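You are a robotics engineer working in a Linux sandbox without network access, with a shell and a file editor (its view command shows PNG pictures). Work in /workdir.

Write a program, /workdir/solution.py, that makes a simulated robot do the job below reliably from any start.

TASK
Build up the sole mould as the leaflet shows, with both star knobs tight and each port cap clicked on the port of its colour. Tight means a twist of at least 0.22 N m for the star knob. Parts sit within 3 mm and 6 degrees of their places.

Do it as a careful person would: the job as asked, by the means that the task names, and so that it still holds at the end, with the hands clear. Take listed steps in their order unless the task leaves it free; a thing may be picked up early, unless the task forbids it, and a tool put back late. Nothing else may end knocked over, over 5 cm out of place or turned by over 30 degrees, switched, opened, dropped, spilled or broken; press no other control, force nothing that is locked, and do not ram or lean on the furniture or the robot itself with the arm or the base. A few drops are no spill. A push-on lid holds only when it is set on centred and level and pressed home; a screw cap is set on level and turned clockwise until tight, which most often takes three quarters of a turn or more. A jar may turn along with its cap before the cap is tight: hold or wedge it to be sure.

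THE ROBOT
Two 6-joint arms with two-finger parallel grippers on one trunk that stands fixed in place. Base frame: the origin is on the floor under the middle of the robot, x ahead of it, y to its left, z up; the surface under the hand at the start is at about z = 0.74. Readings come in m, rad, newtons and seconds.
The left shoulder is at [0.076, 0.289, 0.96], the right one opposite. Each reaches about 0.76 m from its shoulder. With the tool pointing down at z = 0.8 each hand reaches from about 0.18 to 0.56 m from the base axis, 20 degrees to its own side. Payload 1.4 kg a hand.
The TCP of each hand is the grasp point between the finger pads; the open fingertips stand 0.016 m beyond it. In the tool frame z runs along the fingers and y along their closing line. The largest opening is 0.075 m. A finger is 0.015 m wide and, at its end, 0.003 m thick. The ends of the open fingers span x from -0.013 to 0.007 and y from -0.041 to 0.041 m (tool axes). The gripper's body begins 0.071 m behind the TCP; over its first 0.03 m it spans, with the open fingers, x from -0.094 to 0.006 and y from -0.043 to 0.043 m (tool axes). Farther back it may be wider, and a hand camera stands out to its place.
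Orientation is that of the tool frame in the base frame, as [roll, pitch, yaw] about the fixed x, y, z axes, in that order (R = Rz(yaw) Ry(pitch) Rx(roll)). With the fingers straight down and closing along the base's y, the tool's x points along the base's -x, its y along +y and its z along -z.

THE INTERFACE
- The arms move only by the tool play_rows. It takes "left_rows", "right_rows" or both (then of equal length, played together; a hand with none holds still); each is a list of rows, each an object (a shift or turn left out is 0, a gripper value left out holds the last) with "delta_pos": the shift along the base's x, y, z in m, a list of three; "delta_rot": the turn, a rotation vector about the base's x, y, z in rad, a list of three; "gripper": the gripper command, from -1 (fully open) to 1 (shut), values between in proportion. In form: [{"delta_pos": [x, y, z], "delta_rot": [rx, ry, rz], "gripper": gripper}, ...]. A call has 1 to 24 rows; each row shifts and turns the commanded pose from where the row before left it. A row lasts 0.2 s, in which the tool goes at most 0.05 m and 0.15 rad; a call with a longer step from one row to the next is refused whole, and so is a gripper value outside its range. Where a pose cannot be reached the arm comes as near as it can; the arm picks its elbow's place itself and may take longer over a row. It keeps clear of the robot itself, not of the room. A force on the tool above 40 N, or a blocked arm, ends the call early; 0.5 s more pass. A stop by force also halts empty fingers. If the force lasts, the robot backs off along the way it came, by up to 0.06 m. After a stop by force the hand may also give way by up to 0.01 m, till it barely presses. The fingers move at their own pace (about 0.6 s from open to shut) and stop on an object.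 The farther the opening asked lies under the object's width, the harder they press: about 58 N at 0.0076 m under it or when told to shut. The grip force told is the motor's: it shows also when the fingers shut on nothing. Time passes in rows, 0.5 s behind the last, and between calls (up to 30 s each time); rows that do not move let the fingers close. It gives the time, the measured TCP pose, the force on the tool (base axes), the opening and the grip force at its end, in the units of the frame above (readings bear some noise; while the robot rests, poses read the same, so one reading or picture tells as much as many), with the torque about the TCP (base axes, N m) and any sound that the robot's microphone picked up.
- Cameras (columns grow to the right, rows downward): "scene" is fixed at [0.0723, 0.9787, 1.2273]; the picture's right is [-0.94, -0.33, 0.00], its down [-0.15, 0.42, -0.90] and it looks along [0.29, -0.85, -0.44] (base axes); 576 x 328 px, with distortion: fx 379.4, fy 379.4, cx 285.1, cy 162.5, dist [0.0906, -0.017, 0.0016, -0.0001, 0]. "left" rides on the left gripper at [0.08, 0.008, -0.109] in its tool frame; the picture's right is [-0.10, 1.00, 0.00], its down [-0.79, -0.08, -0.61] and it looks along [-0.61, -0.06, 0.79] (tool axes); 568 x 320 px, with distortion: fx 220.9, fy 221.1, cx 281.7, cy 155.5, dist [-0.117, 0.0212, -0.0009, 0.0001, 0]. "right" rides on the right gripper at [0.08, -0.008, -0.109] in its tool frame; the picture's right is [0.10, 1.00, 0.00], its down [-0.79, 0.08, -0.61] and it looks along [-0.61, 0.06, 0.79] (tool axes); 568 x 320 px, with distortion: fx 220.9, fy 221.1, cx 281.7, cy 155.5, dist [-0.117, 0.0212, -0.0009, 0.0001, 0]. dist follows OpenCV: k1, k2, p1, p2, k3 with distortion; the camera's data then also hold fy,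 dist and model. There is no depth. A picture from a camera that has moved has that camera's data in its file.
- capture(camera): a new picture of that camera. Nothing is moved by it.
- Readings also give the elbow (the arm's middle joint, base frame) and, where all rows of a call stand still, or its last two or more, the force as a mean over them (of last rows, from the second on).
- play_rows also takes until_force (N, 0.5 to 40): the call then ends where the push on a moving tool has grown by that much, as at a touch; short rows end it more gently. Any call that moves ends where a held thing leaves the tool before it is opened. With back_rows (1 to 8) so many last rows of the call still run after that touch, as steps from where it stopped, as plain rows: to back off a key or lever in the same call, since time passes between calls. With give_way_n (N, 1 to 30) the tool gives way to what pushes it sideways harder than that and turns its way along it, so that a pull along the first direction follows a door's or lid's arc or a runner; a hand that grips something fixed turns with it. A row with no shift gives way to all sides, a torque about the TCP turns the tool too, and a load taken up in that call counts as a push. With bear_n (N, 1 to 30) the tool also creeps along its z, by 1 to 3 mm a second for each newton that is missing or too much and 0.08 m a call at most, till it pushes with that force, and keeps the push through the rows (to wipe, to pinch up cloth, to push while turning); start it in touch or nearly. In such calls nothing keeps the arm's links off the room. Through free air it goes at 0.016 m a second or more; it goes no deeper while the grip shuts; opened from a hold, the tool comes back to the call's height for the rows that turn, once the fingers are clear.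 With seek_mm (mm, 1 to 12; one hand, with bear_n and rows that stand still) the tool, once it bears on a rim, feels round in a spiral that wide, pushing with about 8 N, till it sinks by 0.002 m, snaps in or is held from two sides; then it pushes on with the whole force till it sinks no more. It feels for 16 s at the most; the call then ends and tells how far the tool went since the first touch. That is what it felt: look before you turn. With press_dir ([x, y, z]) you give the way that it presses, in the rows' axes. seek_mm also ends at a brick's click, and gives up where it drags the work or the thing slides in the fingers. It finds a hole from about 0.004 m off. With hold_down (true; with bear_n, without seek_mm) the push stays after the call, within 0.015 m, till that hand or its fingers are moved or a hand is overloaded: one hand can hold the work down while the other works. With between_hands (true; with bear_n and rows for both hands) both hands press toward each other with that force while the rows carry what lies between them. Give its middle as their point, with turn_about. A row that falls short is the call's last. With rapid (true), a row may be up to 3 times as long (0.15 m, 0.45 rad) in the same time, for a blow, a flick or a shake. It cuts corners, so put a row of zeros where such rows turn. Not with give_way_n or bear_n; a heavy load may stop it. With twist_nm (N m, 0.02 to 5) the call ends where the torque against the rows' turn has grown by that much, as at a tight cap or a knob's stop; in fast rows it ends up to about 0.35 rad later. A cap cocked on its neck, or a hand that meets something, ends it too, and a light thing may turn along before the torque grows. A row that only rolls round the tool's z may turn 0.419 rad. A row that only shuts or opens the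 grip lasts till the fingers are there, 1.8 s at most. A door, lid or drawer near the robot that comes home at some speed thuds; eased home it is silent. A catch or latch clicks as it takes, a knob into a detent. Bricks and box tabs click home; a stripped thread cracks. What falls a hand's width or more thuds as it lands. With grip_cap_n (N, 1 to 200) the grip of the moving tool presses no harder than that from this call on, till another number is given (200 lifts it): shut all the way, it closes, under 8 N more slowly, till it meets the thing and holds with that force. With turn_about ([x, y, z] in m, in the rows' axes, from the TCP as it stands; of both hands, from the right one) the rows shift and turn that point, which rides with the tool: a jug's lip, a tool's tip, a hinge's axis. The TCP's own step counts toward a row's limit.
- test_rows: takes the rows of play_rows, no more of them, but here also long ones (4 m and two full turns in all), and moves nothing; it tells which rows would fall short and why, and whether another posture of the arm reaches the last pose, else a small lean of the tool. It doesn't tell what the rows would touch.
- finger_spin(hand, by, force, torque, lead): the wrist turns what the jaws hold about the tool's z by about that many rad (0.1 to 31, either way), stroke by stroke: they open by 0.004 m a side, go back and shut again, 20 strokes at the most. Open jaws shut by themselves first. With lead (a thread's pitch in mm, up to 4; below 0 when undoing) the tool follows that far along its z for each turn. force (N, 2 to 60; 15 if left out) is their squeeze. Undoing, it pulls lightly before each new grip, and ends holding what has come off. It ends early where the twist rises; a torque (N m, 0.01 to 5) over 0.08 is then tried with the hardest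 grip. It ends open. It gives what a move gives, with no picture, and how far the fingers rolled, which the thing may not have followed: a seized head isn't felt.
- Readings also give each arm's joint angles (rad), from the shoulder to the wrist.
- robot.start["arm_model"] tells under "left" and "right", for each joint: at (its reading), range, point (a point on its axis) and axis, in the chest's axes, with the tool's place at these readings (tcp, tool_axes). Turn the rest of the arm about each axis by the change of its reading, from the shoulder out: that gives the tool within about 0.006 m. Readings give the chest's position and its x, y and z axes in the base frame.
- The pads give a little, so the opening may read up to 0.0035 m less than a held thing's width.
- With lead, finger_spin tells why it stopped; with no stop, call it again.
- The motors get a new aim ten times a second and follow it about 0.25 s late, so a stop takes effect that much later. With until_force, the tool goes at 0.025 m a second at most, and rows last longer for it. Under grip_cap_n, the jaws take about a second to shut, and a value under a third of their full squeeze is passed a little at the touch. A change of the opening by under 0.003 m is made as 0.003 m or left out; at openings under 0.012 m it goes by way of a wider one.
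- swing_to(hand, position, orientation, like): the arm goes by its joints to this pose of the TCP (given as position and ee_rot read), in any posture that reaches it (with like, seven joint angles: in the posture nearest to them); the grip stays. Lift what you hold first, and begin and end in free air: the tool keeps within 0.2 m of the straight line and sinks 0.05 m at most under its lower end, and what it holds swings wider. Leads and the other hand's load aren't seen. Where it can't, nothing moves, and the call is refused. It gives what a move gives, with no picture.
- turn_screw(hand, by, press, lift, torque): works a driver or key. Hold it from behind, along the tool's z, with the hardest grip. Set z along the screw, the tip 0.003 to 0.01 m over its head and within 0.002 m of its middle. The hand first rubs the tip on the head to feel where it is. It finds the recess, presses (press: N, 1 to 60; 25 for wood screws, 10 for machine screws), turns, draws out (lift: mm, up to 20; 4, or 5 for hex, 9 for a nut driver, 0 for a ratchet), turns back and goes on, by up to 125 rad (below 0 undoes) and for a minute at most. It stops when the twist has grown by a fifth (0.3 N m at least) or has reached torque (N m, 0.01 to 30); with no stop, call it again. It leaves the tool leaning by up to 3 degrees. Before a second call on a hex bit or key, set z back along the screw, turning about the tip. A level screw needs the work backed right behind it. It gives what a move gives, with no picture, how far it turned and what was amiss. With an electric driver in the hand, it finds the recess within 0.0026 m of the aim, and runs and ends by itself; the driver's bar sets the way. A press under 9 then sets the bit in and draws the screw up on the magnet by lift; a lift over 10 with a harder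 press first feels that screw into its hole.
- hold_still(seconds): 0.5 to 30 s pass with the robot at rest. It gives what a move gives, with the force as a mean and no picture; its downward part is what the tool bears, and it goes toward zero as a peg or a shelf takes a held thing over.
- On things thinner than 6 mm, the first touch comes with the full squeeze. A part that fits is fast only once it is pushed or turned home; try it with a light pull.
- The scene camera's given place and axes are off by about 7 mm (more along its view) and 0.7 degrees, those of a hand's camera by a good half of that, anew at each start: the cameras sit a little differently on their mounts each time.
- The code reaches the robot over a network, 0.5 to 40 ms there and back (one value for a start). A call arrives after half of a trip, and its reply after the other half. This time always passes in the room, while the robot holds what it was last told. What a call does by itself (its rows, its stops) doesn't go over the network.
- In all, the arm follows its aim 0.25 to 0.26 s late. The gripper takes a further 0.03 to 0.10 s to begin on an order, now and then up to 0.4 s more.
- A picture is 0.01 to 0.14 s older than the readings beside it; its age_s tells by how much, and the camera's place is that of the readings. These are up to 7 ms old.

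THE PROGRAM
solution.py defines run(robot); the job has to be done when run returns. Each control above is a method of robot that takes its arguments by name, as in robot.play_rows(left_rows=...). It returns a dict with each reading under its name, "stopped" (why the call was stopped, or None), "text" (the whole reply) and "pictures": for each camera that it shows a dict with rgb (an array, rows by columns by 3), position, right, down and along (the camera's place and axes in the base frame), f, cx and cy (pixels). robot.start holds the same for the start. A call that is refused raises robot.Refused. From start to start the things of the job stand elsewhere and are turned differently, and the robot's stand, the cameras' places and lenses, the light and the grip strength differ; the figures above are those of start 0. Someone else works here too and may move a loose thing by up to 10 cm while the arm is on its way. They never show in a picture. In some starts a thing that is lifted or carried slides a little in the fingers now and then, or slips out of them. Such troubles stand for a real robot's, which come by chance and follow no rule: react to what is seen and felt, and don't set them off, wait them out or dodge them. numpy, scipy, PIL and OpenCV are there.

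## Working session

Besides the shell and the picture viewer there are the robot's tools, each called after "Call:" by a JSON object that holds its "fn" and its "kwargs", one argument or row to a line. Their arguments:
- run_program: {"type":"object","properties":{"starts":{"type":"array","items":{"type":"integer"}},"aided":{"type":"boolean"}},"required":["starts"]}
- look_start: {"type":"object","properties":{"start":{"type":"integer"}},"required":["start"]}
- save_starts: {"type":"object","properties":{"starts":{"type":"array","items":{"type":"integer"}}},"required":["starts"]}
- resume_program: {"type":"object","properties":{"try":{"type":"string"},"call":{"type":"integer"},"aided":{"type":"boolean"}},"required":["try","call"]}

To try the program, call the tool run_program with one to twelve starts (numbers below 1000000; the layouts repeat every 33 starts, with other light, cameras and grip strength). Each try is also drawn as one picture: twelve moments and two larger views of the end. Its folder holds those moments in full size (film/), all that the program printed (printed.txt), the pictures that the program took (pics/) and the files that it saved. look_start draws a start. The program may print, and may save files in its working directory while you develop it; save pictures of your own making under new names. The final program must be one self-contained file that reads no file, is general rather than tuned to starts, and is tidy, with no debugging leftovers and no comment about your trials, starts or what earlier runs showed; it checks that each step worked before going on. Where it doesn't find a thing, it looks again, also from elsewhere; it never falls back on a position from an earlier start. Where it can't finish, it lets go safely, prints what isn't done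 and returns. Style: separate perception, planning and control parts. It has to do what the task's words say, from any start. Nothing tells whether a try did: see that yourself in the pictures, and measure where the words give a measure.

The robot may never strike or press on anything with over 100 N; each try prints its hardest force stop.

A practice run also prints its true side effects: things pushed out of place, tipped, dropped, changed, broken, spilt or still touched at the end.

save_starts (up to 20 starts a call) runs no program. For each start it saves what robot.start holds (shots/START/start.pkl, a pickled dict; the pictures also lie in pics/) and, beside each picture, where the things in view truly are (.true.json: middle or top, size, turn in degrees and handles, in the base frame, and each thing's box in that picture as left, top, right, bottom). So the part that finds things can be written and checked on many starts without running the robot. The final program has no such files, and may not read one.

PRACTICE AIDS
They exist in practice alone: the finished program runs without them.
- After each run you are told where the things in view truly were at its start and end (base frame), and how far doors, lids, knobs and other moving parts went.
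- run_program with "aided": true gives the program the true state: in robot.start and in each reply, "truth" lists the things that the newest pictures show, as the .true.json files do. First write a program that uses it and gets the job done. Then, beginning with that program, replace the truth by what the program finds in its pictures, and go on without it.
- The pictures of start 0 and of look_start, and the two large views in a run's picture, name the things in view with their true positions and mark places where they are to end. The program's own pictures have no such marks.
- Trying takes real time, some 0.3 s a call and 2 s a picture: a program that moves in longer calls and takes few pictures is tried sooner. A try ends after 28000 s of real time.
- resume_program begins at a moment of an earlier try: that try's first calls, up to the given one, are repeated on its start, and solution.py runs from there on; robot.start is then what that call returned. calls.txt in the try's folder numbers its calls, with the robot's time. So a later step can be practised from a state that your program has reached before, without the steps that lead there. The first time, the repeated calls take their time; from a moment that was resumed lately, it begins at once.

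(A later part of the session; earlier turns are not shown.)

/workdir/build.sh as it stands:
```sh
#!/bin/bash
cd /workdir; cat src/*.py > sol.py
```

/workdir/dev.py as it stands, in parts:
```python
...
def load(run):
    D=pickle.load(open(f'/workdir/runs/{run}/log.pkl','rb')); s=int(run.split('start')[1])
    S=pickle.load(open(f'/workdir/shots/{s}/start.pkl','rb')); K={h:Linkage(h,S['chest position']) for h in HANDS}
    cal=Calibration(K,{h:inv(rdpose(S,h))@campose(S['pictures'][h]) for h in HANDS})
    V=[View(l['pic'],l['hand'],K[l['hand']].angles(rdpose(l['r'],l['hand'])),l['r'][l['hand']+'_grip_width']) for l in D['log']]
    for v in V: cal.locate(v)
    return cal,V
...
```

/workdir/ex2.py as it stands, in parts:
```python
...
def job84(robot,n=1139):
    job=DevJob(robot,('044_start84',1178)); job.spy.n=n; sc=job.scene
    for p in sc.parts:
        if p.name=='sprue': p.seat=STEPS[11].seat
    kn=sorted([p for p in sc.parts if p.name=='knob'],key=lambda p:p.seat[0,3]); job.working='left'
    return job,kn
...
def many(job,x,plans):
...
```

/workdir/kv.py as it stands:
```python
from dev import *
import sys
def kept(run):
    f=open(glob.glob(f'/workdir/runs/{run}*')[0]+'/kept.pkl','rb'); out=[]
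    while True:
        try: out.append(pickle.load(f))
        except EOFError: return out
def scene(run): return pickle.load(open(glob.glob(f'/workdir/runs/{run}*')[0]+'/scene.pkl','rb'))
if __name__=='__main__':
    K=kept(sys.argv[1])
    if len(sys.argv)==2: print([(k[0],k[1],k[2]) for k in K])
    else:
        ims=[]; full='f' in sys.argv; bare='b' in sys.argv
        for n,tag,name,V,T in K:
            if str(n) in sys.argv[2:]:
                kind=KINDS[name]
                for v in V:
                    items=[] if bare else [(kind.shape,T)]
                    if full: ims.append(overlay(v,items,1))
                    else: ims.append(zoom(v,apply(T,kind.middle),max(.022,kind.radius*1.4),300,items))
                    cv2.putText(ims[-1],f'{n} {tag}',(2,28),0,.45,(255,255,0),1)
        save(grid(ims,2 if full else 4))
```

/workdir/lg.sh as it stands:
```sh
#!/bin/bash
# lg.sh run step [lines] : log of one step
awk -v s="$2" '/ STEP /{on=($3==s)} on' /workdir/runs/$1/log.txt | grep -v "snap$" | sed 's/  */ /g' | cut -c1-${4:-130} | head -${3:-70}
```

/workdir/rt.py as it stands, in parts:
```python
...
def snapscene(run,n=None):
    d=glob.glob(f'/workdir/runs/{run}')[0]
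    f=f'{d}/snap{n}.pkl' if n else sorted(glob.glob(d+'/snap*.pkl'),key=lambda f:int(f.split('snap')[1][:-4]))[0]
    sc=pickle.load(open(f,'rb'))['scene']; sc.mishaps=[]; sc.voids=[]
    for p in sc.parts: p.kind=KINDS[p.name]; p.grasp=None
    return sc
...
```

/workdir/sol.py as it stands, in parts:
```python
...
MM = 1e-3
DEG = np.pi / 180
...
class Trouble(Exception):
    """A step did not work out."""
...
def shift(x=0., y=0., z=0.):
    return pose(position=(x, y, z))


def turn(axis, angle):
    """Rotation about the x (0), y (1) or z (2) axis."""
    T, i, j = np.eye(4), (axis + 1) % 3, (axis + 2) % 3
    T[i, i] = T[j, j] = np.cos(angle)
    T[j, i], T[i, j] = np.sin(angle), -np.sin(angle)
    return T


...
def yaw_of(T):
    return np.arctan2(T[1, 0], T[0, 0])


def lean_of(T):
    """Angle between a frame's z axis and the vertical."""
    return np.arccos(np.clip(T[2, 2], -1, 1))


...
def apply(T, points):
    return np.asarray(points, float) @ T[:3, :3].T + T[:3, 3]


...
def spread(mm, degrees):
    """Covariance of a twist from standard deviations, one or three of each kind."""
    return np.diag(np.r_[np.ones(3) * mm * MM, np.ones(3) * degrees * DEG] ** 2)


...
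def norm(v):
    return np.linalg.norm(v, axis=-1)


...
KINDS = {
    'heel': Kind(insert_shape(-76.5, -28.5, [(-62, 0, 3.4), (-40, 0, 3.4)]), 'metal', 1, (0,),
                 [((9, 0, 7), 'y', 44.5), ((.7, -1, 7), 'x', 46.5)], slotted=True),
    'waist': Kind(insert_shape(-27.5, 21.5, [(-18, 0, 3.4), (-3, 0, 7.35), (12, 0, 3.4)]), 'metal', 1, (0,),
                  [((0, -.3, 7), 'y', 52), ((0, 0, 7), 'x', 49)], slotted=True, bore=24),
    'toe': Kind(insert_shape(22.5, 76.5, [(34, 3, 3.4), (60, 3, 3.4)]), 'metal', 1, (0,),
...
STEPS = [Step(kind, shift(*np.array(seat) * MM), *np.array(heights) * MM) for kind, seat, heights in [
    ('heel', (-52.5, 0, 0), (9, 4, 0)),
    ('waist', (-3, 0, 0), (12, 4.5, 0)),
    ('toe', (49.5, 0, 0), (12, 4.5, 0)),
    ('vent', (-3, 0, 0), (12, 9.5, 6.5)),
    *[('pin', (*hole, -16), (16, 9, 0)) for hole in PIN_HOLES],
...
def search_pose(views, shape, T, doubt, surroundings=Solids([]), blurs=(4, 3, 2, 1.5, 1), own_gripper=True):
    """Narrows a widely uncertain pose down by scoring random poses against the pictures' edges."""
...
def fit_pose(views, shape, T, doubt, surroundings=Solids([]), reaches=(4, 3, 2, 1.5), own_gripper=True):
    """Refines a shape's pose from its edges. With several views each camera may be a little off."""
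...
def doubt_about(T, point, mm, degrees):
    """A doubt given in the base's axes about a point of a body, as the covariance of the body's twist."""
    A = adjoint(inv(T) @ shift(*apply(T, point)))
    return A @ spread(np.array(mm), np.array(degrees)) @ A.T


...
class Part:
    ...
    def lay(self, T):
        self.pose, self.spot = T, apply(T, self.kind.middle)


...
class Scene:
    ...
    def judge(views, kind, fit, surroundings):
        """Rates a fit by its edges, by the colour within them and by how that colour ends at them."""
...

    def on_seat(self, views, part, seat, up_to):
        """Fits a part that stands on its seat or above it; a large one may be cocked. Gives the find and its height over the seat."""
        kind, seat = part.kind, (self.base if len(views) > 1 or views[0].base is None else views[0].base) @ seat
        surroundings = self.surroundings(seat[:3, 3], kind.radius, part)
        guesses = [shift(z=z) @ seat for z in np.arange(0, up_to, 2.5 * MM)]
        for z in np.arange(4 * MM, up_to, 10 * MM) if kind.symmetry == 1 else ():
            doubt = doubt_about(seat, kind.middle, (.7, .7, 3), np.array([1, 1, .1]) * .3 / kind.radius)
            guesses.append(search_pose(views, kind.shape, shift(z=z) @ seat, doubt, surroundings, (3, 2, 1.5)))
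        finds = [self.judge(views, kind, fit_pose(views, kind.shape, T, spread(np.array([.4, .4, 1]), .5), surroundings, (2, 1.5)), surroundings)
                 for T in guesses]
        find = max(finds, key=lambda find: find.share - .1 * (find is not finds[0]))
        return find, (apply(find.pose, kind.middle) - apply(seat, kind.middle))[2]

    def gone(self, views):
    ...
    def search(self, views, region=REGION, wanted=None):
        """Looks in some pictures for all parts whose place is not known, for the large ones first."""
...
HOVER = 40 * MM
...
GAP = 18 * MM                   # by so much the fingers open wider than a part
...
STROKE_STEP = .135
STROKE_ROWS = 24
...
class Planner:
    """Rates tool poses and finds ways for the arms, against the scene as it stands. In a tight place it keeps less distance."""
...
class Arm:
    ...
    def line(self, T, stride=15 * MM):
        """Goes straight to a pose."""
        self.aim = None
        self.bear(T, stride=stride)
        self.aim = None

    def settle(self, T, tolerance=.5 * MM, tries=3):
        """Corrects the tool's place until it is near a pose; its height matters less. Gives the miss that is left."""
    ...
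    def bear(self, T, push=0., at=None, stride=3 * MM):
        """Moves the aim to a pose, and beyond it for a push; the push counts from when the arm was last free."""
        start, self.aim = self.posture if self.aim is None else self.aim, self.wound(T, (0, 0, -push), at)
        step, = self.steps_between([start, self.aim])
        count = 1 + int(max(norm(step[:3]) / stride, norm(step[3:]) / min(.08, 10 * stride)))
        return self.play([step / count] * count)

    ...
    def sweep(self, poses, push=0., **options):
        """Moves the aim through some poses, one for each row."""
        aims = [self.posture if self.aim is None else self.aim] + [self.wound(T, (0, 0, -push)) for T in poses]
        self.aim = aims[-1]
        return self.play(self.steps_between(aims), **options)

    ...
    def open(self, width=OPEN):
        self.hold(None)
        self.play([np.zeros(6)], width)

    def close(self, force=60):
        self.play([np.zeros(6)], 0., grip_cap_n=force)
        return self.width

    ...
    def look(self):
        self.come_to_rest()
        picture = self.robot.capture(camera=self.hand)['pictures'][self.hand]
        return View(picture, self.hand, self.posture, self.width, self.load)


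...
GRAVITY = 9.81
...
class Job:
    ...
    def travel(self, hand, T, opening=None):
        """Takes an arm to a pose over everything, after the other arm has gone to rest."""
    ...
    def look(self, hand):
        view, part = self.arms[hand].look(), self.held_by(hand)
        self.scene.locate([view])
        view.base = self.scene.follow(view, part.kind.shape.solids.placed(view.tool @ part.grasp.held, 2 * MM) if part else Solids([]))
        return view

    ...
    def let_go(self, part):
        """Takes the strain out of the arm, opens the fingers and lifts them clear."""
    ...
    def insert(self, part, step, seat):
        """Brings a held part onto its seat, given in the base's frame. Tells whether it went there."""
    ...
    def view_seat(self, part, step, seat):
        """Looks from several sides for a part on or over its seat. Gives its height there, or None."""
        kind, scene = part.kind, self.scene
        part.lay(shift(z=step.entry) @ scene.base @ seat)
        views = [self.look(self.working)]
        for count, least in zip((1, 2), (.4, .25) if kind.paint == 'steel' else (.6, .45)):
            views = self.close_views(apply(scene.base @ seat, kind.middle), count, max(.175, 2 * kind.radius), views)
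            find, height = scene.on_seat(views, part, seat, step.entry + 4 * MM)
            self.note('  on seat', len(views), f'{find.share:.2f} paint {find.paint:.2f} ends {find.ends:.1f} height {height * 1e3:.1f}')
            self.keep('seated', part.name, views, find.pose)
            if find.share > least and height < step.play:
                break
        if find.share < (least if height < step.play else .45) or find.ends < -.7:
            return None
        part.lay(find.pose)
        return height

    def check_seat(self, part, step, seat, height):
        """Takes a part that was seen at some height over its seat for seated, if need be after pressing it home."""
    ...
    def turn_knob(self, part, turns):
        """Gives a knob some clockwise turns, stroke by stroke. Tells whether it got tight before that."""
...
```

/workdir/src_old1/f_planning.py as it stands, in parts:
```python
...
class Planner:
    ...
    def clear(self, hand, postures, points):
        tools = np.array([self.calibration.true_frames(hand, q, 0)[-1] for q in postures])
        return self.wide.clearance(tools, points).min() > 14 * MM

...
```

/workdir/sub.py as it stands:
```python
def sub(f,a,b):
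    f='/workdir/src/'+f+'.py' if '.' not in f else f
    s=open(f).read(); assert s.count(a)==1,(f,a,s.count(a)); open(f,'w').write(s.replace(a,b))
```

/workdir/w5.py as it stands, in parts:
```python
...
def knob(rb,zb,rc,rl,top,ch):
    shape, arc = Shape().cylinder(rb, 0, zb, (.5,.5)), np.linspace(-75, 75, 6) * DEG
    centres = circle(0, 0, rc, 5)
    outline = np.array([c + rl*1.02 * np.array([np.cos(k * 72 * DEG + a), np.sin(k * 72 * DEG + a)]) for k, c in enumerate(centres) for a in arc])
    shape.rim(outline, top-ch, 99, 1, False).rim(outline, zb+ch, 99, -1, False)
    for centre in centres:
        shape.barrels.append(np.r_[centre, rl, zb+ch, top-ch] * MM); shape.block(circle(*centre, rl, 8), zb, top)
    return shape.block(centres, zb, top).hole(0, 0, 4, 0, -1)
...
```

Call:
{"fn": "resume_program", "kwargs": {
  "try": "runs/044_start87",
  "call": 837,
  "aided": true
}}

```text
start 87: the program ran to its end; ended at 2037 s after 1000 calls; force stops 0; side effects: md collar0 is still touched; picture: runs/051_start87/film.png
truly, at the start (base frame, m): mould base middle [0.486, 0.244, 0.775], turned -92.0 degrees; outer side ring middle [0.334, 0.577, 0.76], turned -96.0 degrees; inner side ring middle [0.417, 0.568, 0.76], turned -96.0 degrees; core plate middle [0.523, 0.556, 0.774], turned -96.0 degrees; heel insert middle [0.313, 0.038, 0.754], turned -106.0 degrees; waist insert middle [0.362, -0.05, 0.754], turned -90.0 degrees; toe insert middle [0.349, -0.131, 0.754], turned -159.0 degrees; vent plug middle [0.422, -0.003, 0.755], turned 120.0 degrees; guide pin middle [0.565, 0.05, 0.777], turned -90.0 degrees; guide pin middle [0.565, 0.008, 0.777], turned -90.0 degrees; guide pin middle [0.565, -0.034, 0.777], turned -90.0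 degrees; guide pin middle [0.565, -0.076, 0.777], turned -90.0 degrees; sprue bush middle [0.528, -0.125, 0.759], turned -136.0 degrees; clamp collar middle [0.371, 0.096, 0.744], turned -105.0 degrees; clamp collar middle [0.518, -0.021, 0.752], turned -137.0 degrees; star knob middle [0.498, 0.04, 0.76], turned -90.0 degrees
truly, at the end (base frame, m): mould base middle [0.485, 0.244, 0.775], turned -92.0 degrees; outer side ring middle [0.458, 0.245, 0.774], turned -92.0 degrees; inner side ring middle [0.513, 0.243, 0.774], turned -93.0 degrees; core plate middle [0.485, 0.244, 0.8], turned -92.0 degrees; guide pin middle [0.447, 0.326, 0.775], turned -36.0 degrees; sprue bush middle [0.483, 0.194, 0.797], turned 167.0 degrees; clamp collar middle [0.49, 0.357, 0.798], turned -100.0 degrees; clamp collar middle [0.517, -0.021, 0.752], turned -137.0 degrees; star knob middle [0.497, 0.04, 0.76], turned -90.0 degrees; star knob middle [0.45, 0.057, 0.76], turned -89.0 degrees; red port cap middle [0.446, -0.096, 0.757], turned 82.0 degrees; blue port cap middle [0.484, -0.103, 0.757], turned 104.0 degrees; mould plate board middle [0.443, 0.565, 0.75], turned -96.0 degrees; mould leaflet middle [0.767, 0.299, 0.873], turned -85.0 degrees; mould parts board middle [0.449, -0.05, 0.751], turned -90.0 degrees
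norub LL.LLLL.LL.LL.L.
now ..LL............
pressed ................
hard ................
```

```bash
cd /workdir && cp -r src src_old7 && cat > ed7.py <<'E'
from sub import sub
sub('h_job','''FREE_TURNS = 5.6     # a knob that has just taken its thread is that far from its collar, and a little more
''','''FREE_TURNS = 5.795   # a knob that has just taken its thread is that far from its collar
''')
sub('h_job','''    def let_go(self, part):
        """Takes the strain out of the arm, opens the fingers and lifts them clear."""
        arm = self.arms[part.hand]
        arm.bear(arm.tool, part.kind.mass * GRAVITY)
''','''    def let_go(self, part, ease=True):
        """Opens the fingers and lifts them clear, as a rule after taking the strain out of the arm."""
        arm = self.arms[part.hand]
        if ease:
            arm.bear(arm.tool, part.kind.mass * GRAVITY)
''')
sub('h_job','''        self.let_go(part)
        return self.check_seat(''','''        self.let_go(part, ease=part.name != 'collar')
        return self.check_seat(''')
sub('h_job','''        hand, tools = Planner(self.scene, part).stroke(part.kind, self.scene.base @ part.seat)
        arm, opening, most, tight = self.arms[hand], part.kind.grips[0][1] + GAP, 2 * np.pi * turns, False
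        self.travel(hand, shift(z=HOVER) @ self.scene.base @ part.seat @ tools[0], opening)
        seen = self.look(hand).base
        base = self.scene.base if seen is None else seen
        while most > 0 and not tight:
            stroke = base @ part.seat @ tools[:2 + int(most / STROKE_STEP)]
''','''        hand, first, span = Planner(self.scene, part).stroke(part.kind, self.scene.base @ part.seat)
        arm, opening, left, tight = self.arms[hand], part.kind.grips[0][1] + GAP, 2 * np.pi * turns, False
        self.travel(hand, shift(z=HOVER) @ self.scene.base @ part.seat @ first, opening)
        seen = self.look(hand).base
        base = self.scene.base if seen is None else seen
        while left > 0 and not tight:
            angle = min(span, left + TURN_LAG)
            stroke = [base @ part.seat @ turn(2, -a) @ first for a in np.linspace(0, angle, 1 + int(np.ceil(angle / STROKE_STEP - 1e-6)))]
''')
sub('h_job','''            most -= max(turned, STROKE_STEP)
''','''            left = left - max(turned, STROKE_STEP) if angle == span else 0
''')
sub('h_job','''            if most > 0 and not tight:''','''            if left > 0 and not tight:''')
sub('h_job','''KNOB_TORQUE = .5 ''','''TURN_LAG = 1 * DEG   # the wrist stays this far behind its aim
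KNOB_TORQUE = .5 ''')
sub('h_job','''        A single knob levers the plate's far end up, and the loose sprue bush with it. So the heel's knob is run down
        until it nearly touches, and the toe's, which is next to the bush, takes the first load.
''','''        A single knob levers the plate's far end up, and the loose sprue bush with it. So the heel's knob is run down
        until it just touches, before the toe's takes any load.
''')
sub('f_planning','''        """The hand and its tool poses, in the seat's frame, for the longest clockwise turn that it can give a knob."""
        (grip, width), best = kind.grips[0], (-np.inf, None, None)
''','''        """The longest clockwise turn that a knob can be given: the hand, its first pose in the seat's frame, and the angle."""
        (grip, width), best, most = kind.grips[0], None, -np.inf
''')
sub('f_planning','''            ends = np.flatnonzero(np.diff(np.r_[0, easy, 0])).reshape(-1, 2)
            for first, last in ends:
                if (last - first) * STROKE_STEP - 3 * abs(tilt) > best[0] and last - first > 3:
                    best = (last - first) * STROKE_STEP - 3 * abs(tilt), hand, tools[max(first, (first + last - STROKE_ROWS) // 2):last][:STROKE_ROWS + 1]
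        if best[1] is None:
            raise Trouble('no room to turn the knob')
        return best[1:]
''','''            for first, end in np.flatnonzero(np.diff(np.r_[0, easy, 0])).reshape(-1, 2):
                worth, rows = (end - first) * STROKE_STEP - 3 * abs(tilt), min(end - first - 1, STROKE_ROWS)
                if worth > most and rows > 2:
                    best, most = (hand, tools[(first + end - 1 - rows) // 2], rows * STROKE_STEP), worth
        if best is None:
            raise Trouble('no room to turn the knob')
        return best
''')
E
python ed7.py && ./build.sh && cat > solution.py <<'E'
import sys; sys.path.insert(0,'/workdir')
from ex2 import *
def run(robot):
    job,kn=job84(robot); arm=job.arms['left']; T0=arm.tool
    def back():
        job.travel('left',shift(z=HOVER)@T0,.052); arm.line(shift(z=3*MM)@T0); arm.settle(T0,.7*MM); arm.close()
    for more,plans in ((65,[(.134,.5,24),(.125,.3,16)]),(-8,[(.134,.5,24),(.125,.3,16)])):
        arm.bear(arm.tool); arm.open(.052); arm.line(shift(z=HOVER)@arm.tool,10*MM)
        if more>0: job.turn_knob(kn[0],more/360)
        else:
            hand,first,span=Planner(job.scene,kn[0]).stroke(kn[0].kind,job.scene.base@kn[0].seat); B=job.scene.base@kn[0].seat; first=turn(2,-.5)@first
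            job.travel(hand,shift(z=HOVER)@B@first,.052); arm.line(shift(z=3*MM)@B@first); arm.settle(B@first,.7*MM); arm.close(); y=yaw_of(arm.tool)
            arm.sweep([B@turn(2,-more*DEG*f)@first for f in (.5,1.12)],1.); print('back',(yaw_of(arm.tool)-y)/DEG); arm.bear(arm.tool); arm.open(.052); arm.line(shift(z=HOVER)@arm.tool,10*MM)
        back(); many(job,.113,plans)
E
```

```text
(no output)
```

Call:
{"fn": "resume_program", "kwargs": {
  "try": "runs/044_start84",
  "call": 1139,
  "aided": true
}}

```text
start 84: the program ran to its end; ended at 2113 s after 297 calls; force stops 0; side effects: md knob0 is still touched; picture: runs/052_start84/film.png
truly, at the start (base frame, m): mould base middle [0.373, 0.103, 0.775], turned 86.0 degrees; outer side ring middle [0.292, 0.448, 0.76], turned -99.0 degrees; inner side ring middle [0.373, 0.46, 0.76], turned -101.0 degrees; core plate middle [0.479, 0.417, 0.774], turned -99.0 degrees; heel insert middle [0.293, -0.079, 0.754], turned -175.0 degrees; waist insert middle [0.362, -0.208, 0.754], turned 161.0 degrees; toe insert middle [0.443, -0.305, 0.754], turned -19.0 degrees; vent plug middle [0.349, -0.132, 0.755], turned 61.0 degrees; guide pin middle [0.515, -0.1, 0.777], turned -90.0 degrees; guide pin middle [0.515, -0.142, 0.777], turned -90.0 degrees; guide pin middle [0.515, -0.184, 0.777], turned -90.0 degrees; guide pin middle [0.515, -0.226, 0.777], turned -90.0 degrees; sprue bush middle [0.272, -0.221, 0.759], turned -114.0 degrees; clamp collar middle [0.385, -0.148, 0.752], turned -90.0 degrees; clamp collar middle [0.432, -0.231, 0.752], turned -161.0 degrees; star knob middle [0.444, -0.091, 0.76], turned 11.0 degrees
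truly, at the end (base frame, m): mould base middle [0.373, 0.103, 0.775], turned 86.0 degrees; outer side ring middle [0.4, 0.101, 0.774], turned 85.0 degrees; inner side ring middle [0.345, 0.106, 0.774], turned 85.0 degrees; core plate middle [0.372, 0.103, 0.8], turned 86.0 degrees; guide pin middle [0.337, 0.186, 0.775], turned -102.0 degrees; guide pin middle [0.325, 0.027, 0.775], turned 74.0 degrees; guide pin middle [0.408, 0.02, 0.775], turned 142.0 degrees; sprue bush middle [0.376, 0.152, 0.797], turned -136.0 degrees; clamp collar middle [0.382, 0.216, 0.798], turned -29.0 degrees; clamp collar middle [0.364, -0.009, 0.798], turned -135.0 degrees; star knob middle [0.382, 0.216, 0.815], turned -151.0 degrees; star knob middle [0.364, -0.009, 0.815], turned 33.0 degrees; red port cap middle [0.385, -0.275, 0.76], turned -90.0 degrees; blue port cap middle [0.483, -0.24, 0.757], turned -22.0 degrees; mould plate board middle [0.4, 0.43, 0.75], turned -99.0 degrees; mould leaflet middle [0.708, 0.105, 0.873], turned -94.0 degrees
(0.134, 0.5) ok 24 72.0
(0.125, 0.3) ok 16 61.0
back 9.798213852274927
(0.134, 0.5) ok 24 75.0
(0.125, 0.3) ok 16 64.0
```

```bash
cd /workdir && cp final.py solution.py; ./lg.sh 044_start92 3 64 125
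```

```text
[412] STEP 3 vent t 488.0
[419] inspect vent ['0.81', '0.81'] paint 0.99 ends 2.0 lean 0 [0.5 0.2 0. ]
[419] vent left tight False cost 1.0 tilt 0 touch [ 0. 0. 13.]
[423] before 0.75 paint 0.92 [ 0.2 0.2 -0. -0. 0. 0. ]
[427] at grasp [ 0.1 -0. 0.2 -0. -0. -0.1]
[428] width 0.0125 0.013800000000000002
[431] in hand 1 0.60 p0.83 e0.0 [-1.2 -0. -0.3 -0.2 0.1 0. ] base [-0. 0.1 0.1]
[431] true-est (tool axes) [ 1.4 0.5 -2.2] tilt 1 est 0.8
[435] in hand 1 0.80 p0.95 e0.0 [-0.1 -0. -0.2 0. -0. 0. ] base [0.4 0.8 0.1]
[435] true-est (tool axes) [ 0.5 -0.6 -2.2] tilt 1 est 0.9
[438] in hand 1 0.85 p0.94 e0.0 [ 0. 0. -0.1 0. 0.1 -0. ] base [ 0.2 0.5 -0.1]
[438] true-est (tool axes) [ 1.2 -0.6 -2.1] tilt 0 est 0.6
[442] over seat [ 0.6 -0.4 2.3 0. 0.1 -0. ]
[443] lower 0 N [ 0.3 0.9 9.7 -0.1 -0.2 -0. ] -1.3
[444] lower 0 N [ 0.4 1.1 9.7 -0.1 -0.2 -0. ] -2.3
[445] lower 2 N [ 0.1 0.9 9.3 -0.2 -0.3 -0. ] -4.0
[446] lower 4 N [-0.5 0.4 8.9 -0.3 -0.2 -0.1] -6.4
[446] fitted True 8.9
[454] on seat 2 0.50 paint 0.77 ends -0.2 height 12.8
[460] on seat 4 0.35 paint 0.92 ends 0.6 height 0.5
[465] on seat 2 0.47 paint 0.96 ends 0.3 height 2.4
[473] on seat 4 0.30 paint 0.98 ends 0.4 height 0.5
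[480] inspect vent ['0.53', '0.47'] paint 0.78 ends 0.6 lean 90 [-4.7 -0.2 0.6]
[484] inspect vent ['0.51', '0.45'] paint 0.82 ends -0.6 lean 90 [-1.6 1.5 0.2]
[488] inspect vent ['0.46', '0.47'] paint 0.78 ends -0.6 lean 0 [ 0.1 -0.2 -0.5]
[507] inspect vent ['0.44'] paint 0.81 ends 0.2 lean 90 [-2.9 -2.5 0.7]
[511] inspect vent ['0.47'] paint 0.83 ends 0.9 lean 90 [-1.3 0.8 0.2]
[515] inspect vent ['0.43'] paint 0.80 ends 0.4 lean 180 [-0.1 1. 0.1]
[523] inspect vent [] None
[544] inspect vent ['0.44', '0.20'] paint 0.13 ends 0.0 lean 90 [ 1.4 4.2 -0.1]
[551] inspect vent ['0.43'] paint 0.49 ends 1.1 lean 0 [-3. -8.5 0.3]
[555] inspect vent ['0.52'] paint 0.80 ends 0.8 lean 90 [-2. 0.1 0.6]
[559] inspect vent ['0.45'] paint 0.82 ends 0.5 lean 90 [-1.7 -1.4 0.6]
[664] inspect vent ['0.53', '0.44'] paint 0.81 ends 0.0 lean 90 [-1. 0.1 0.4]
[668] inspect vent ['0.47', '0.41'] paint 0.77 ends 0.6 lean 90 [-1. 0.6 0.3]
[671] inspect vent ['0.44', '0.45'] paint 0.76 ends 1.1 lean 0 [ 1.9 -0.5 -0.6]
[776] inspect vent ['0.53', '0.42'] paint 0.81 ends 0.0 lean 90 [ 0.6 -4.7 -0.1]
[779] inspect vent ['0.41', '0.38'] paint 0.79 ends 0.9 lean 90 [ 0.1 1.2 -0.1]
[782] inspect vent ['0.43', '0.39'] paint 0.78 ends -0.1 lean 0 [ 1.3 1. -1.4]
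[782] Traceback (most recent call last):
 File "/workdir/devrun.py", line 69, in full
 try: stage()
 ~~~~~^^
 File "/workdir/sol.py", line 2604, in build
 self.install(*done[name][-1])
 ~~~~~~~~~~~~^^^^^^^^^^^^^^^^^
 File "/workdir/devrun.py", line 50, in install
 Job.install(s,part,step); s.truly(step.kind)
 ~~~~~~~~~~~^^^^^^^^^^^^^
 File "/workdir/sol.py", line 2530, in install
 self.locate(part, step)
 ~~~~~~~~~~~^^^^^^^^^^^^
 File "/workdir/sol.py", line 2264, in locate
 raise Lost(f'the {part.name} is not to be seen')
sol.Lost: the vent is not to be seen

[784] END ['vent', 'pin', 'pin', 'pin', 'pin', 'outer ring', 'inner ring', 'plate', 'sprue', 'collar', 'collar', 'knob', 'kno
```

```bash
cd /workdir && python kv.py 044_start92 438 454 460 b && cp v/a.png v/b.png; for r in runs/044_* runs/036_*; do echo -n "$(basename $r): "; awk '/ STEP /{s=$3} s==3&&/fitted/{printf "%s%s ",($3=="True"?"T":"f"),$4} s==3&&/true-est/{gsub(/[][]/," "); z=$7} s==3&&/over seat/{printf "(%s)",z} s==3&&/on seat/{printf "[%s h%s] ",$5,$NF} s==4{exit} END{print ""}' $r/log.txt | cut -c1-260; done
```

```text
044_start81: (1.1)T6.8 [0.85 h0.2] 
044_start82: (-1.4)T5.8 [0.90 h0.3] 
044_start83: (-0.7)T6.0 [0.95 h0.9] 
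044_start84: (0.)T7.1 [0.83 h0.5] 
044_start85: (-1.)T7.2 [0.90 h0.8] 
044_start86: (0.1)T6.4 [0.83 h0.7] 
044_start87: (-0.1)T6.0 [0.88 h0.3] 
044_start88: (-0.9)T5.8 [0.90 h0.7] 
044_start89: (0.3)f12.4 (0.3)f11.5 (0.9)f11.3 (0.9)f11.6 (0.4)f11.4 (1.1)f11.7 (0.2)f11.5 (0.8)f11.5 (0.3)f11.6 (0.5)f11.4 (-1.)T5.7 [0.88 h0.6] 
044_start90: (-0.)T6.1 [0.88 h0.5] 
044_start91: (0.5)T7.1 [0.72 h0.6] 
044_start92: (-2.1)T8.9 [0.50 h12.8] [0.35 h0.5] [0.47 h2.4] [0.30 h0.5] 
036_start36: (-0.6)f10.7 (0.2)T4.6 [0.85 h0.0] 
036_start37: (-1.1)f10.1 (-1.1)T6.4 [0.93 h0.6] 
036_start38: (0.3)T6.7 [0.80 h1.0] 
036_start40: (-0.8)T6.3 [0.90 h0.4] 
036_start41: (-0.5)T6.5 [0.93 h0.6] 
036_start42: (0.1)f10.8 (0.1)T6.1 [0.85 h0.3] 
036_start43: (-0.7)f10.8 (-0.4)f10.9 (-0.1)f10.8 (-0.7)f11.0 (-0.1)f10.7 (-1.)f10.9 (-0.2)f10.9 (-0.5)f11.0 (-1.)f11.3 (0.)f11.0 (0.9)T6.1 [0.83 h0.8] 
036_start44: (-1.4)T6.6 [0.95 h0.6] 
036_start45: (-0.4)T6.0 [0.82 h0.8] 
036_start46: (-0.)T8.7 [0.90 h0.7] 
036_start47: (-1.)T7.5 [0.88 h0.3] 
036_start68: (-0.2)T6.6 [0.88 h0.4] 
```

View /workdir/v/b.png

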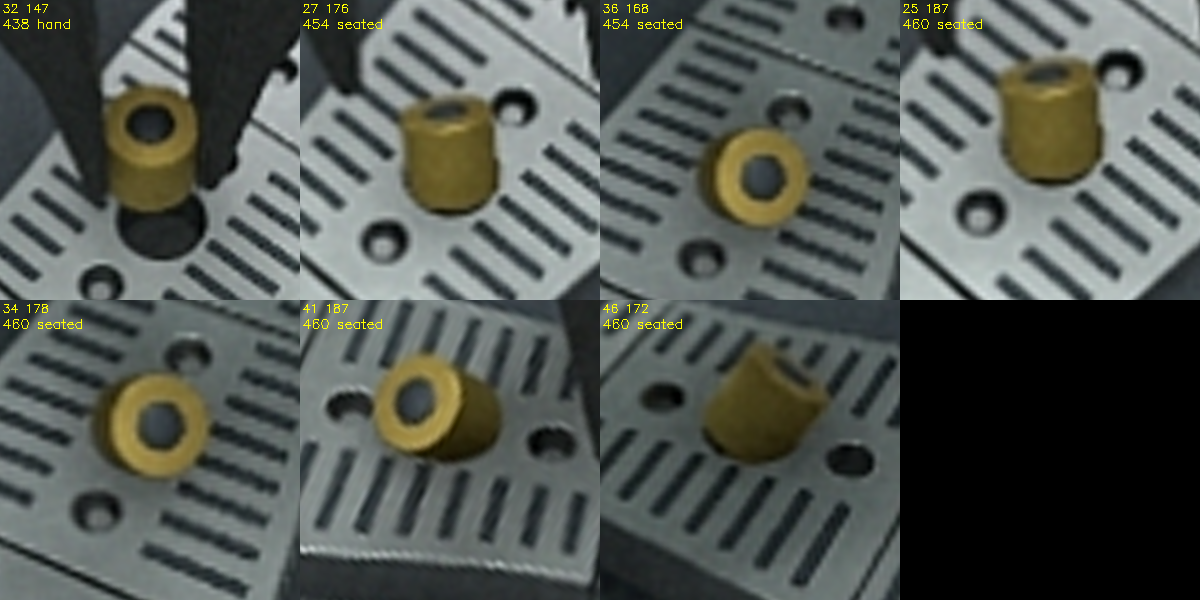

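```bash
cd /workdir && ./lg.sh 044_start89 3 140 105 | grep -vE "in hand|lower [02] N|inspect" | head -48
```

```text
[288] STEP 3 vent t 316.4
[296] vent right tight False cost 14.5 tilt 37 touch [ 0. 0. 13.]
[300] before 1.00 paint 0.98 [-0.5 -0.1 0.1 0. -0. 0. ]
[303] at grasp [ 0.1 0.2 -0.6 0.1 -0.2 0.1]
[304] width 0.0125 0.013800000000000002
[307] true-est (tool axes) [-0.7 1. 0.7] tilt 179 est 179.0
[311] true-est (tool axes) [-1.7 -0. -1. ] tilt 111 est 112.7
[329] vent right tight False cost 7.8 tilt 30 touch [ 0. 0. 13.]
[332] before 0.89 paint 0.98 [ 0.4 -0. 0. -0. -0. -0.1]
[337] at grasp [ 0.8 0.3 0.3 0. -0. 0. ]
[338] width 0.0125 0.013800000000000002
[341] true-est (tool axes) [ 1.1 -0.5 1.2] tilt 90 est 91.5
[345] true-est (tool axes) [-0.3 0.6 0.2] tilt 20 est 22.1
[359] vent left tight False cost 1.0 tilt 0 touch [ 0. 0. 13.]
[364] before 0.94 paint 0.93 [ 0.3 0.3 0. 0. 0. -0. ]
[367] at grasp [ 0.5 -0.1 0.5 -0.2 -0.1 -0.2]
[368] width 0.0125 0.013800000000000002
[371] true-est (tool axes) [ 0.8 -0. 0.6] tilt 0 est 0.1
[375] true-est (tool axes) [-0.5 0.1 0.2] tilt 0 est 0.4
[378] true-est (tool axes) [-0.1 -0.4 0.3] tilt 0 est 1.1
[382] over seat [-0.9 1.2 1.7 -0.1 0.5 0.2]
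[385] lower 4 N [ 1.5 0.4 12.4 -0.2 -0.3 -0.2] -7.1
[385] fitted False 12.4
[390] true-est (tool axes) [-1.1 -0.6 0.3] tilt 0 est 0.3
[394] over seat [ 0.8 -0.6 3.4 0. -0. -0.1]
[398] lower 4 N [ 0.8 -0.4 11.5 -0. -0.4 -0. ] -6.7
[398] fitted False 11.5
[402] true-est (tool axes) [-1.1 0.3 0.9] tilt 0 est 0.3
[406] over seat [-1.3 -0.7 1.7 0. -0. -0.2]
[410] lower 4 N [-0.3 -0.9 11.3 0.3 0.1 -0.3] -7.4
[410] fitted False 11.3
[414] true-est (tool axes) [-0. -1.2 0.9] tilt 1 est 0.3
[417] over seat [-0.3 -0. 3. -0. -0. 0. ]
[421] lower 4 N [ 1.5 -0.5 11.6 -0.4 -0.4 0. ] -6.5
[421] fitted False 11.6
[425] true-est (tool axes) [-0.3 -0.3 0.4] tilt 1 est 0.1
[429] over seat [ 0.5 -0.6 4. 0.1 -0.2 -0.2]
[433] lower 4 N [ 1. -1. 11.4 -0.1 -0.3 -0.2] -6.8
[433] fitted False 11.4
[437] true-est (tool axes) [-0.3 -0.4 1.1] tilt 1 est 0.4
[440] over seat [-0. 0.1 2.8 0.1 -0.1 -0.1]
[444] lower 4 N [ 2.1 -0.9 11.7 -0.4 -0.5 -0.1] -6.7
[444] fitted False 11.7
[449] true-est (tool axes) [-0.3 0.9 0.2] tilt 1 est 0.2
[453] over seat [ 1. -0.9 3.4 -0.1 -0.1 -0.1]
[457] lower 4 N [ 0.6 0.4 11.5 -0.2 -0.5 0.1] -6.2
[457] fitted False 11.5
[461] true-est (tool axes) [-0.1 -1. 0.8] tilt 1 est 0.2
```

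```bash
cd /workdir && sed -n '/^def fit_pose/,/^class TopView/p' src/d_vision.py; cat rt.py | head -20
```

```text
def fit_pose(views, shape, T, doubt, surroundings=Solids([]), reaches=(4, 3, 2, 1.5), own_gripper=True):
    """Refines a shape's pose from its edges. With several views each camera may be a little off."""
    start, prior = T, np.linalg.inv(doubt)
    slack = [np.zeros(6) for _ in views]
    for reach in reaches:
        matches = [Edges(v, shape, T @ from_twist(s), v.blockers + surroundings if own_gripper else surroundings).pair(reach)
                   for v, s in zip(views, slack)]
        for _ in range(3):
            information, pull, parts = np.zeros((6, 6)), np.zeros(6), []
            for match, s in zip(matches, slack):
                H, b = match.equations(T @ from_twist(s), .3 * reach)
                A = adjoint(inv(T) @ match.view.tool)
                noise = A @ PICTURE_NOISE @ A.T * (len(views) > 1)
                damping = np.linalg.inv(np.eye(6) + H @ noise)
                parts.append((noise, damping @ H, damping @ (b - H @ s)))
                information, pull = information + parts[-1][1], pull + parts[-1][2]
            step = -np.linalg.solve(information + prior, pull + prior @ to_twist(inv(start) @ T))
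            slack = [-noise @ (b + H @ step) for noise, H, b in parts]
            T = T @ from_twist(step)
    hits = [m.hits(T @ from_twist(s)) for m, s in zip(matches, slack)]
    return Fit(T, information, sum(h.sum() for h in hits), sum(len(h) for h in hits))


class Calibration:
    """Where the arms and their cameras truly are, found from pictures of the landmarks.

    Per arm it estimates six joint offsets, the arm's mounting, the camera's mounting and the
    joints' sag per torque; per landmark its place on the table.
    """
    ARM_DOUBT = np.r_[[.05] * 6, [.012] * 3, [.025] * 3, [.004] * 3, [.008] * 3, 1e-5, .002, .003, .008, .008, 1e-5]
    MARK_DOUBT = np.array([.015, .015, .05])
    MARKS = ('base', 'parts board', 'plates board')

    def __init__(self, linkages, mounts):
        self.linkages, self.mounts = linkages, mounts
        self.doubt = np.r_[self.ARM_DOUBT, self.ARM_DOUBT, np.tile(self.MARK_DOUBT, len(self.MARKS))]
        self.values = np.zeros(len(self.doubt))
        self.covariance = np.diag(self.doubt ** 2)
        self.prior = self.values, np.diag(self.doubt ** -2)
        self.marks, self.sightings = {}, []

    def columns(self, name):
        first = 24 * HANDS.index(name) if name in HANDS else 48 + 3 * self.MARKS.index(name)
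        return slice(first, first + (24 if name in HANDS else 3))

    def mark(self, name):
        x, y, yaw = self.values[self.columns(name)]
        return self.marks[name] @ flat(x, y, 0, yaw)

    def mount(self, hand):
        """The camera's pose in the tool frame."""
        return self.mounts[hand] @ from_twist(self.values[self.columns(hand)][12:18])

    def stand(self, hand):
        origin = shift(*self.linkages[hand].origin)
        return origin @ from_twist(self.values[self.columns(hand)][6:12]) @ inv(origin)

    def true_frames(self, hand, q, torque):
        x, stand = self.values[self.columns(hand)], self.stand(hand)
        return [stand @ F for F in self.linkages[hand].frames(q + x[:6] + x[18:] * torque)]

    def tool(self, hand, q, load=0.):
        return self.true_frames(hand, q, self.linkages[hand].gravity(q, load))[-1]

    def angles(self, hand, T, load=None):
        """The joint readings at which the tool truly has pose T. With no load given, the sag is left out."""
        linkage, x = self.linkages[hand], self.values[self.columns(hand)]
        q = linkage.angles(inv(self.stand(hand)) @ T) - x[:6]
        return q if load is None else q - x[18:] * linkage.gravity(q, load)

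    def locate(self, view):
        view.tool = self.tool(view.hand, view.reading, view.load)
        view.camera = view.tool @ self.mount(view.hand)
        view.blockers = gripper_shape(view.width).solids.placed(view.tool, 1.5 * MM)

    def predict(self, hand, q, torque, name):
        """A landmark's pose in the camera frame, its slope by the estimates, and its noise."""
        J, own = np.zeros((6, len(self.values))), self.columns(hand)
        if name == 'fingers':
            J[:, own][:, 12:18] = -adjoint(self.mount(hand))
            return inv(self.mount(hand)), J, spread(.1, .05)
        linkage, frames, mark = self.linkages[hand], self.true_frames(hand, q, torque), self.mark(name)
        camera, joints = frames[-1] @ self.mount(hand), linkage.twists(frames)
        J[:, own] = -adjoint(inv(mark)) @ np.c_[joints, adjoint(shift(*linkage.origin)), adjoint(camera), joints * torque]
        J[:, self.columns(name)] = np.eye(6)[:, [0, 1, 5]]
        A = adjoint(inv(mark) @ frames[-1])
        return inv(camera) @ mark, J, A @ PICTURE_NOISE @ A.T

    def doubt_of(self, view, name):
        """The covariance of a landmark's pose as this view should show it."""
        _, J, noise = self.predict(view.hand, view.reading, self.linkages[view.hand].gravity(view.reading, view.load), name)
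        return J @ self.covariance @ J.T + noise

    def add(self, view, name, fit):
        torque = self.linkages[view.hand].gravity(view.reading, view.load)
        self.sightings.append((view.hand, view.reading, torque, name, inv(view.camera) @ fit.pose, fit.information))

    def solve(self, rounds=2, robust=True):
        for _ in range(rounds):
            H = self.prior[1]
            b = H @ (self.values - self.prior[0])
            for hand, q, torque, name, seen, information in self.sightings:
                expected, J, noise = self.predict(hand, q, torque, name)
                miss = to_twist(inv(seen) @ expected)
                W = np.linalg.solve(np.eye(6) + information @ noise, information)
                W = W / (1 + robust * (miss @ W @ miss) / 20)
                H, b = H + J.T @ W @ J, b + J.T @ W @ miss
            self.covariance = np.linalg.inv(H)
            self.values = self.values - self.covariance @ b

    def carry_on(self, drift):
        """Folds all sightings into the prior, and lets the estimates drift by that share of their first doubt."""
        self.covariance = self.covariance + np.diag((drift * self.doubt) ** 2)
        self.prior, self.sightings = (self.values, np.linalg.inv(self.covariance)), []
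"""offline routes: rt.py LAYOUT… (from the true places) """
from kv import *
from u2 import TN
def az(T): return f"t{np.arctan2(-T[2,0],-T[2,2])/DEG:.0f}"
def snapscene(run,n=None):
    d=glob.glob(f'/workdir/runs/{run}')[0]
    f=f'{d}/snap{n}.pkl' if n else sorted(glob.glob(d+'/snap*.pkl'),key=lambda f:int(f.split('snap')[1][:-4]))[0]
    sc=pickle.load(open(f,'rb'))['scene']; sc.mishaps=[]; sc.voids=[]
    for p in sc.parts: p.kind=KINDS[p.name]; p.grasp=None
    return sc
def truescene(s):
    sc=snapscene('029_start7'); cal=sc.calibration; cal.values=cal.values*0; tr=[]
    for t in truth(s):
        if not any(u['name']==t['name'] and norm(np.subtract(u['centre'],t['centre']))<.008 for u in tr): tr.append(t)
    b=[t for t in tr if t['name']=='mould base'][0]; cal.marks['base']=flat(*b['centre'][:2],.762,b['yaw']*DEG)
    pins=sorted([t['centre'] for t in tr if t['name']=='guide pin'],key=lambda c:c[1]); d=np.subtract(pins[-1],pins[0]); yaw=np.arctan2(d[1],d[0])-np.pi/2
    cal.marks['parts board']=flat(*np.mean(pins,0)[:2],.748,yaw)@shift(-.115,-.037)
    pl=[t for t in tr if t['name']=='core plate'][0]; cal.marks['plates board']=flat(*pl['centre'][:2],.748,(pl['yaw']+90)*DEG)@shift(-.085,0)
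    sc.parts=[Part(st.kind) for st in STEPS]; sc.leaflet=None
    for t in tr:
```

```bash
cd /workdir && cat > ed7.py <<'E'
from sub import sub
sub('e_scene','''    def on_seat(self, views, part, seat, up_to):
        """Fits a part that stands on its seat or above it; a large one may be cocked. Gives the find and its height over the seat."""
        kind, seat = part.kind, (self.base if len(views) > 1 or views[0].base is None else views[0].base) @ seat
        surroundings = self.surroundings(seat[:3, 3], kind.radius, part)
        guesses = [shift(z=z) @ seat for z in np.arange(0, up_to, 2.5 * MM)]
        for z in np.arange(4 * MM, up_to, 10 * MM) if kind.symmetry == 1 else ():
            doubt = doubt_about(seat, kind.middle, (.7, .7, 3), np.array([1, 1, .1]) * .3 / kind.radius)
            guesses.append(search_pose(views, kind.shape, shift(z=z) @ seat, doubt, surroundings, (3, 2, 1.5)))
        finds = [self.judge(views, kind, fit_pose(views, kind.shape, T, spread(np.array([.4, .4, 1]), .5), surroundings, (2, 1.5)), surroundings)
                 for T in guesses]
        find = max(finds, key=lambda find: find.share - .1 * (find is not finds[0]))
        return find, (apply(find.pose, kind.middle) - apply(seat, kind.middle))[2]
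''','''    def on_seat(self, views, part, seat, entry):
        """Fits a part that stands on its seat, or up to the height of its entry, or cocked there. Gives the find and its height."""
        kind, seat = part.kind, self.base @ seat
        surroundings = self.surroundings(seat[:3, 3], kind.radius, part)

        def fitted(T, mm, degrees):
            fit = fit_pose(views, kind.shape, T, spread(np.array(mm), degrees), surroundings, (2, 1.5))
            return self.judge(views, kind, fit, surroundings)

        guesses = [shift(z=z) @ seat for z in np.arange(0, entry + 4 * MM, 2.5 * MM)]
        for z in np.arange(4 * MM, entry + 4 * MM, 10 * MM) if kind.symmetry == 1 else ():
            doubt = doubt_about(seat, kind.middle, (.7, .7, 3), np.array([1, 1, .1]) * .3 / kind.radius)
            guesses.append(search_pose(views, kind.shape, shift(z=z) @ seat, doubt, surroundings, (3, 2, 1.5)))
        finds = [fitted(T, (.4, .4, 1), .5) for T in guesses]
        find = max(finds, key=lambda find: find.share - .1 * (find is not finds[0]))
        if not kind.symmetry and find.share < .6 and max(find.paint for find in finds) > .4:
            cocked = [fitted(seat @ shift(z=entry - 3 * MM) @ turn(2, yaw) @ turn(1, sway / kind.radius), (1, 1, 2), 4)
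                      for yaw in np.arange(0, 360, 45) * DEG for sway in (2.3 * MM, 4.6 * MM)]
            find = max(cocked + [find], key=lambda other: other.share + .2 * (other is find))
        return find, (apply(find.pose, kind.middle) - apply(seat, kind.middle))[2]
''')
sub('h_job','scene.on_seat(views, part, seat, step.entry + 4 * MM)','scene.on_seat(views, part, seat, step.entry)')
E
python ed7.py && ./build.sh && cat > a4.py <<'E'
from rt import *
import re
np.set_printoptions(precision=1,suppress=True)
for run in sorted(glob.glob('/workdir/runs/044_*')+glob.glob('/workdir/runs/036_*')):
    run=run.split('/')[-1]; snaps=sorted(int(f.split('snap')[1][:-4]) for f in glob.glob(f'runs/{run}/snap*.pkl'))
    log=open(f'runs/{run}/log.txt').read()
    for n,tag,name,V,T in kept(run):
        if tag!='seated' or KINDS[name].symmetry: continue
        m=re.search(rf'\[{n}\]   on seat \d (\S+) paint (\S+) .* height (\S+)',log)
        if float(m[1])>=.6: continue
        sc=snapscene(run,max(s for s in snaps if s<n)); step=min((s for s in STEPS if s.kind==name),key=lambda s:norm((sc.base@s.seat)[:2,3]-T[:2,3]))
        part=min([p for p in sc.parts if p.name==name],key=lambda p:p.seat is not None); part.seat=None; part.lay(sc.base@step.seat)
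        f,h=sc.on_seat(V,part,step.seat,step.entry)
        if lean_of(f.pose)>2.5*DEG or run=='044_start92': print(run,n,name,len(V),m.groups(),'->',f'{f.share:.2f} {f.paint:.2f} h{h*1e3:.1f} lean {lean_of(f.pose)/DEG:.0f}')
        else: print('.',end='')
E
time python a4.py
```

```text
..................................044_start92 454 vent 2 ('0.50', '0.77', '12.8') -> 0.50 0.90 h4.4 lean 0
044_start92 460 vent 4 ('0.35', '0.92', '0.5') -> 0.46 0.81 h9.9 lean 0
044_start92 465 vent 2 ('0.47', '0.96', '2.4') -> 0.71 0.93 h7.8 lean 30
044_start92 473 vent 4 ('0.30', '0.98', '0.5') -> 0.47 0.73 h12.2 lean 0
real	0m21.112s
user	0m9.839s
sys	0m2.676s
```

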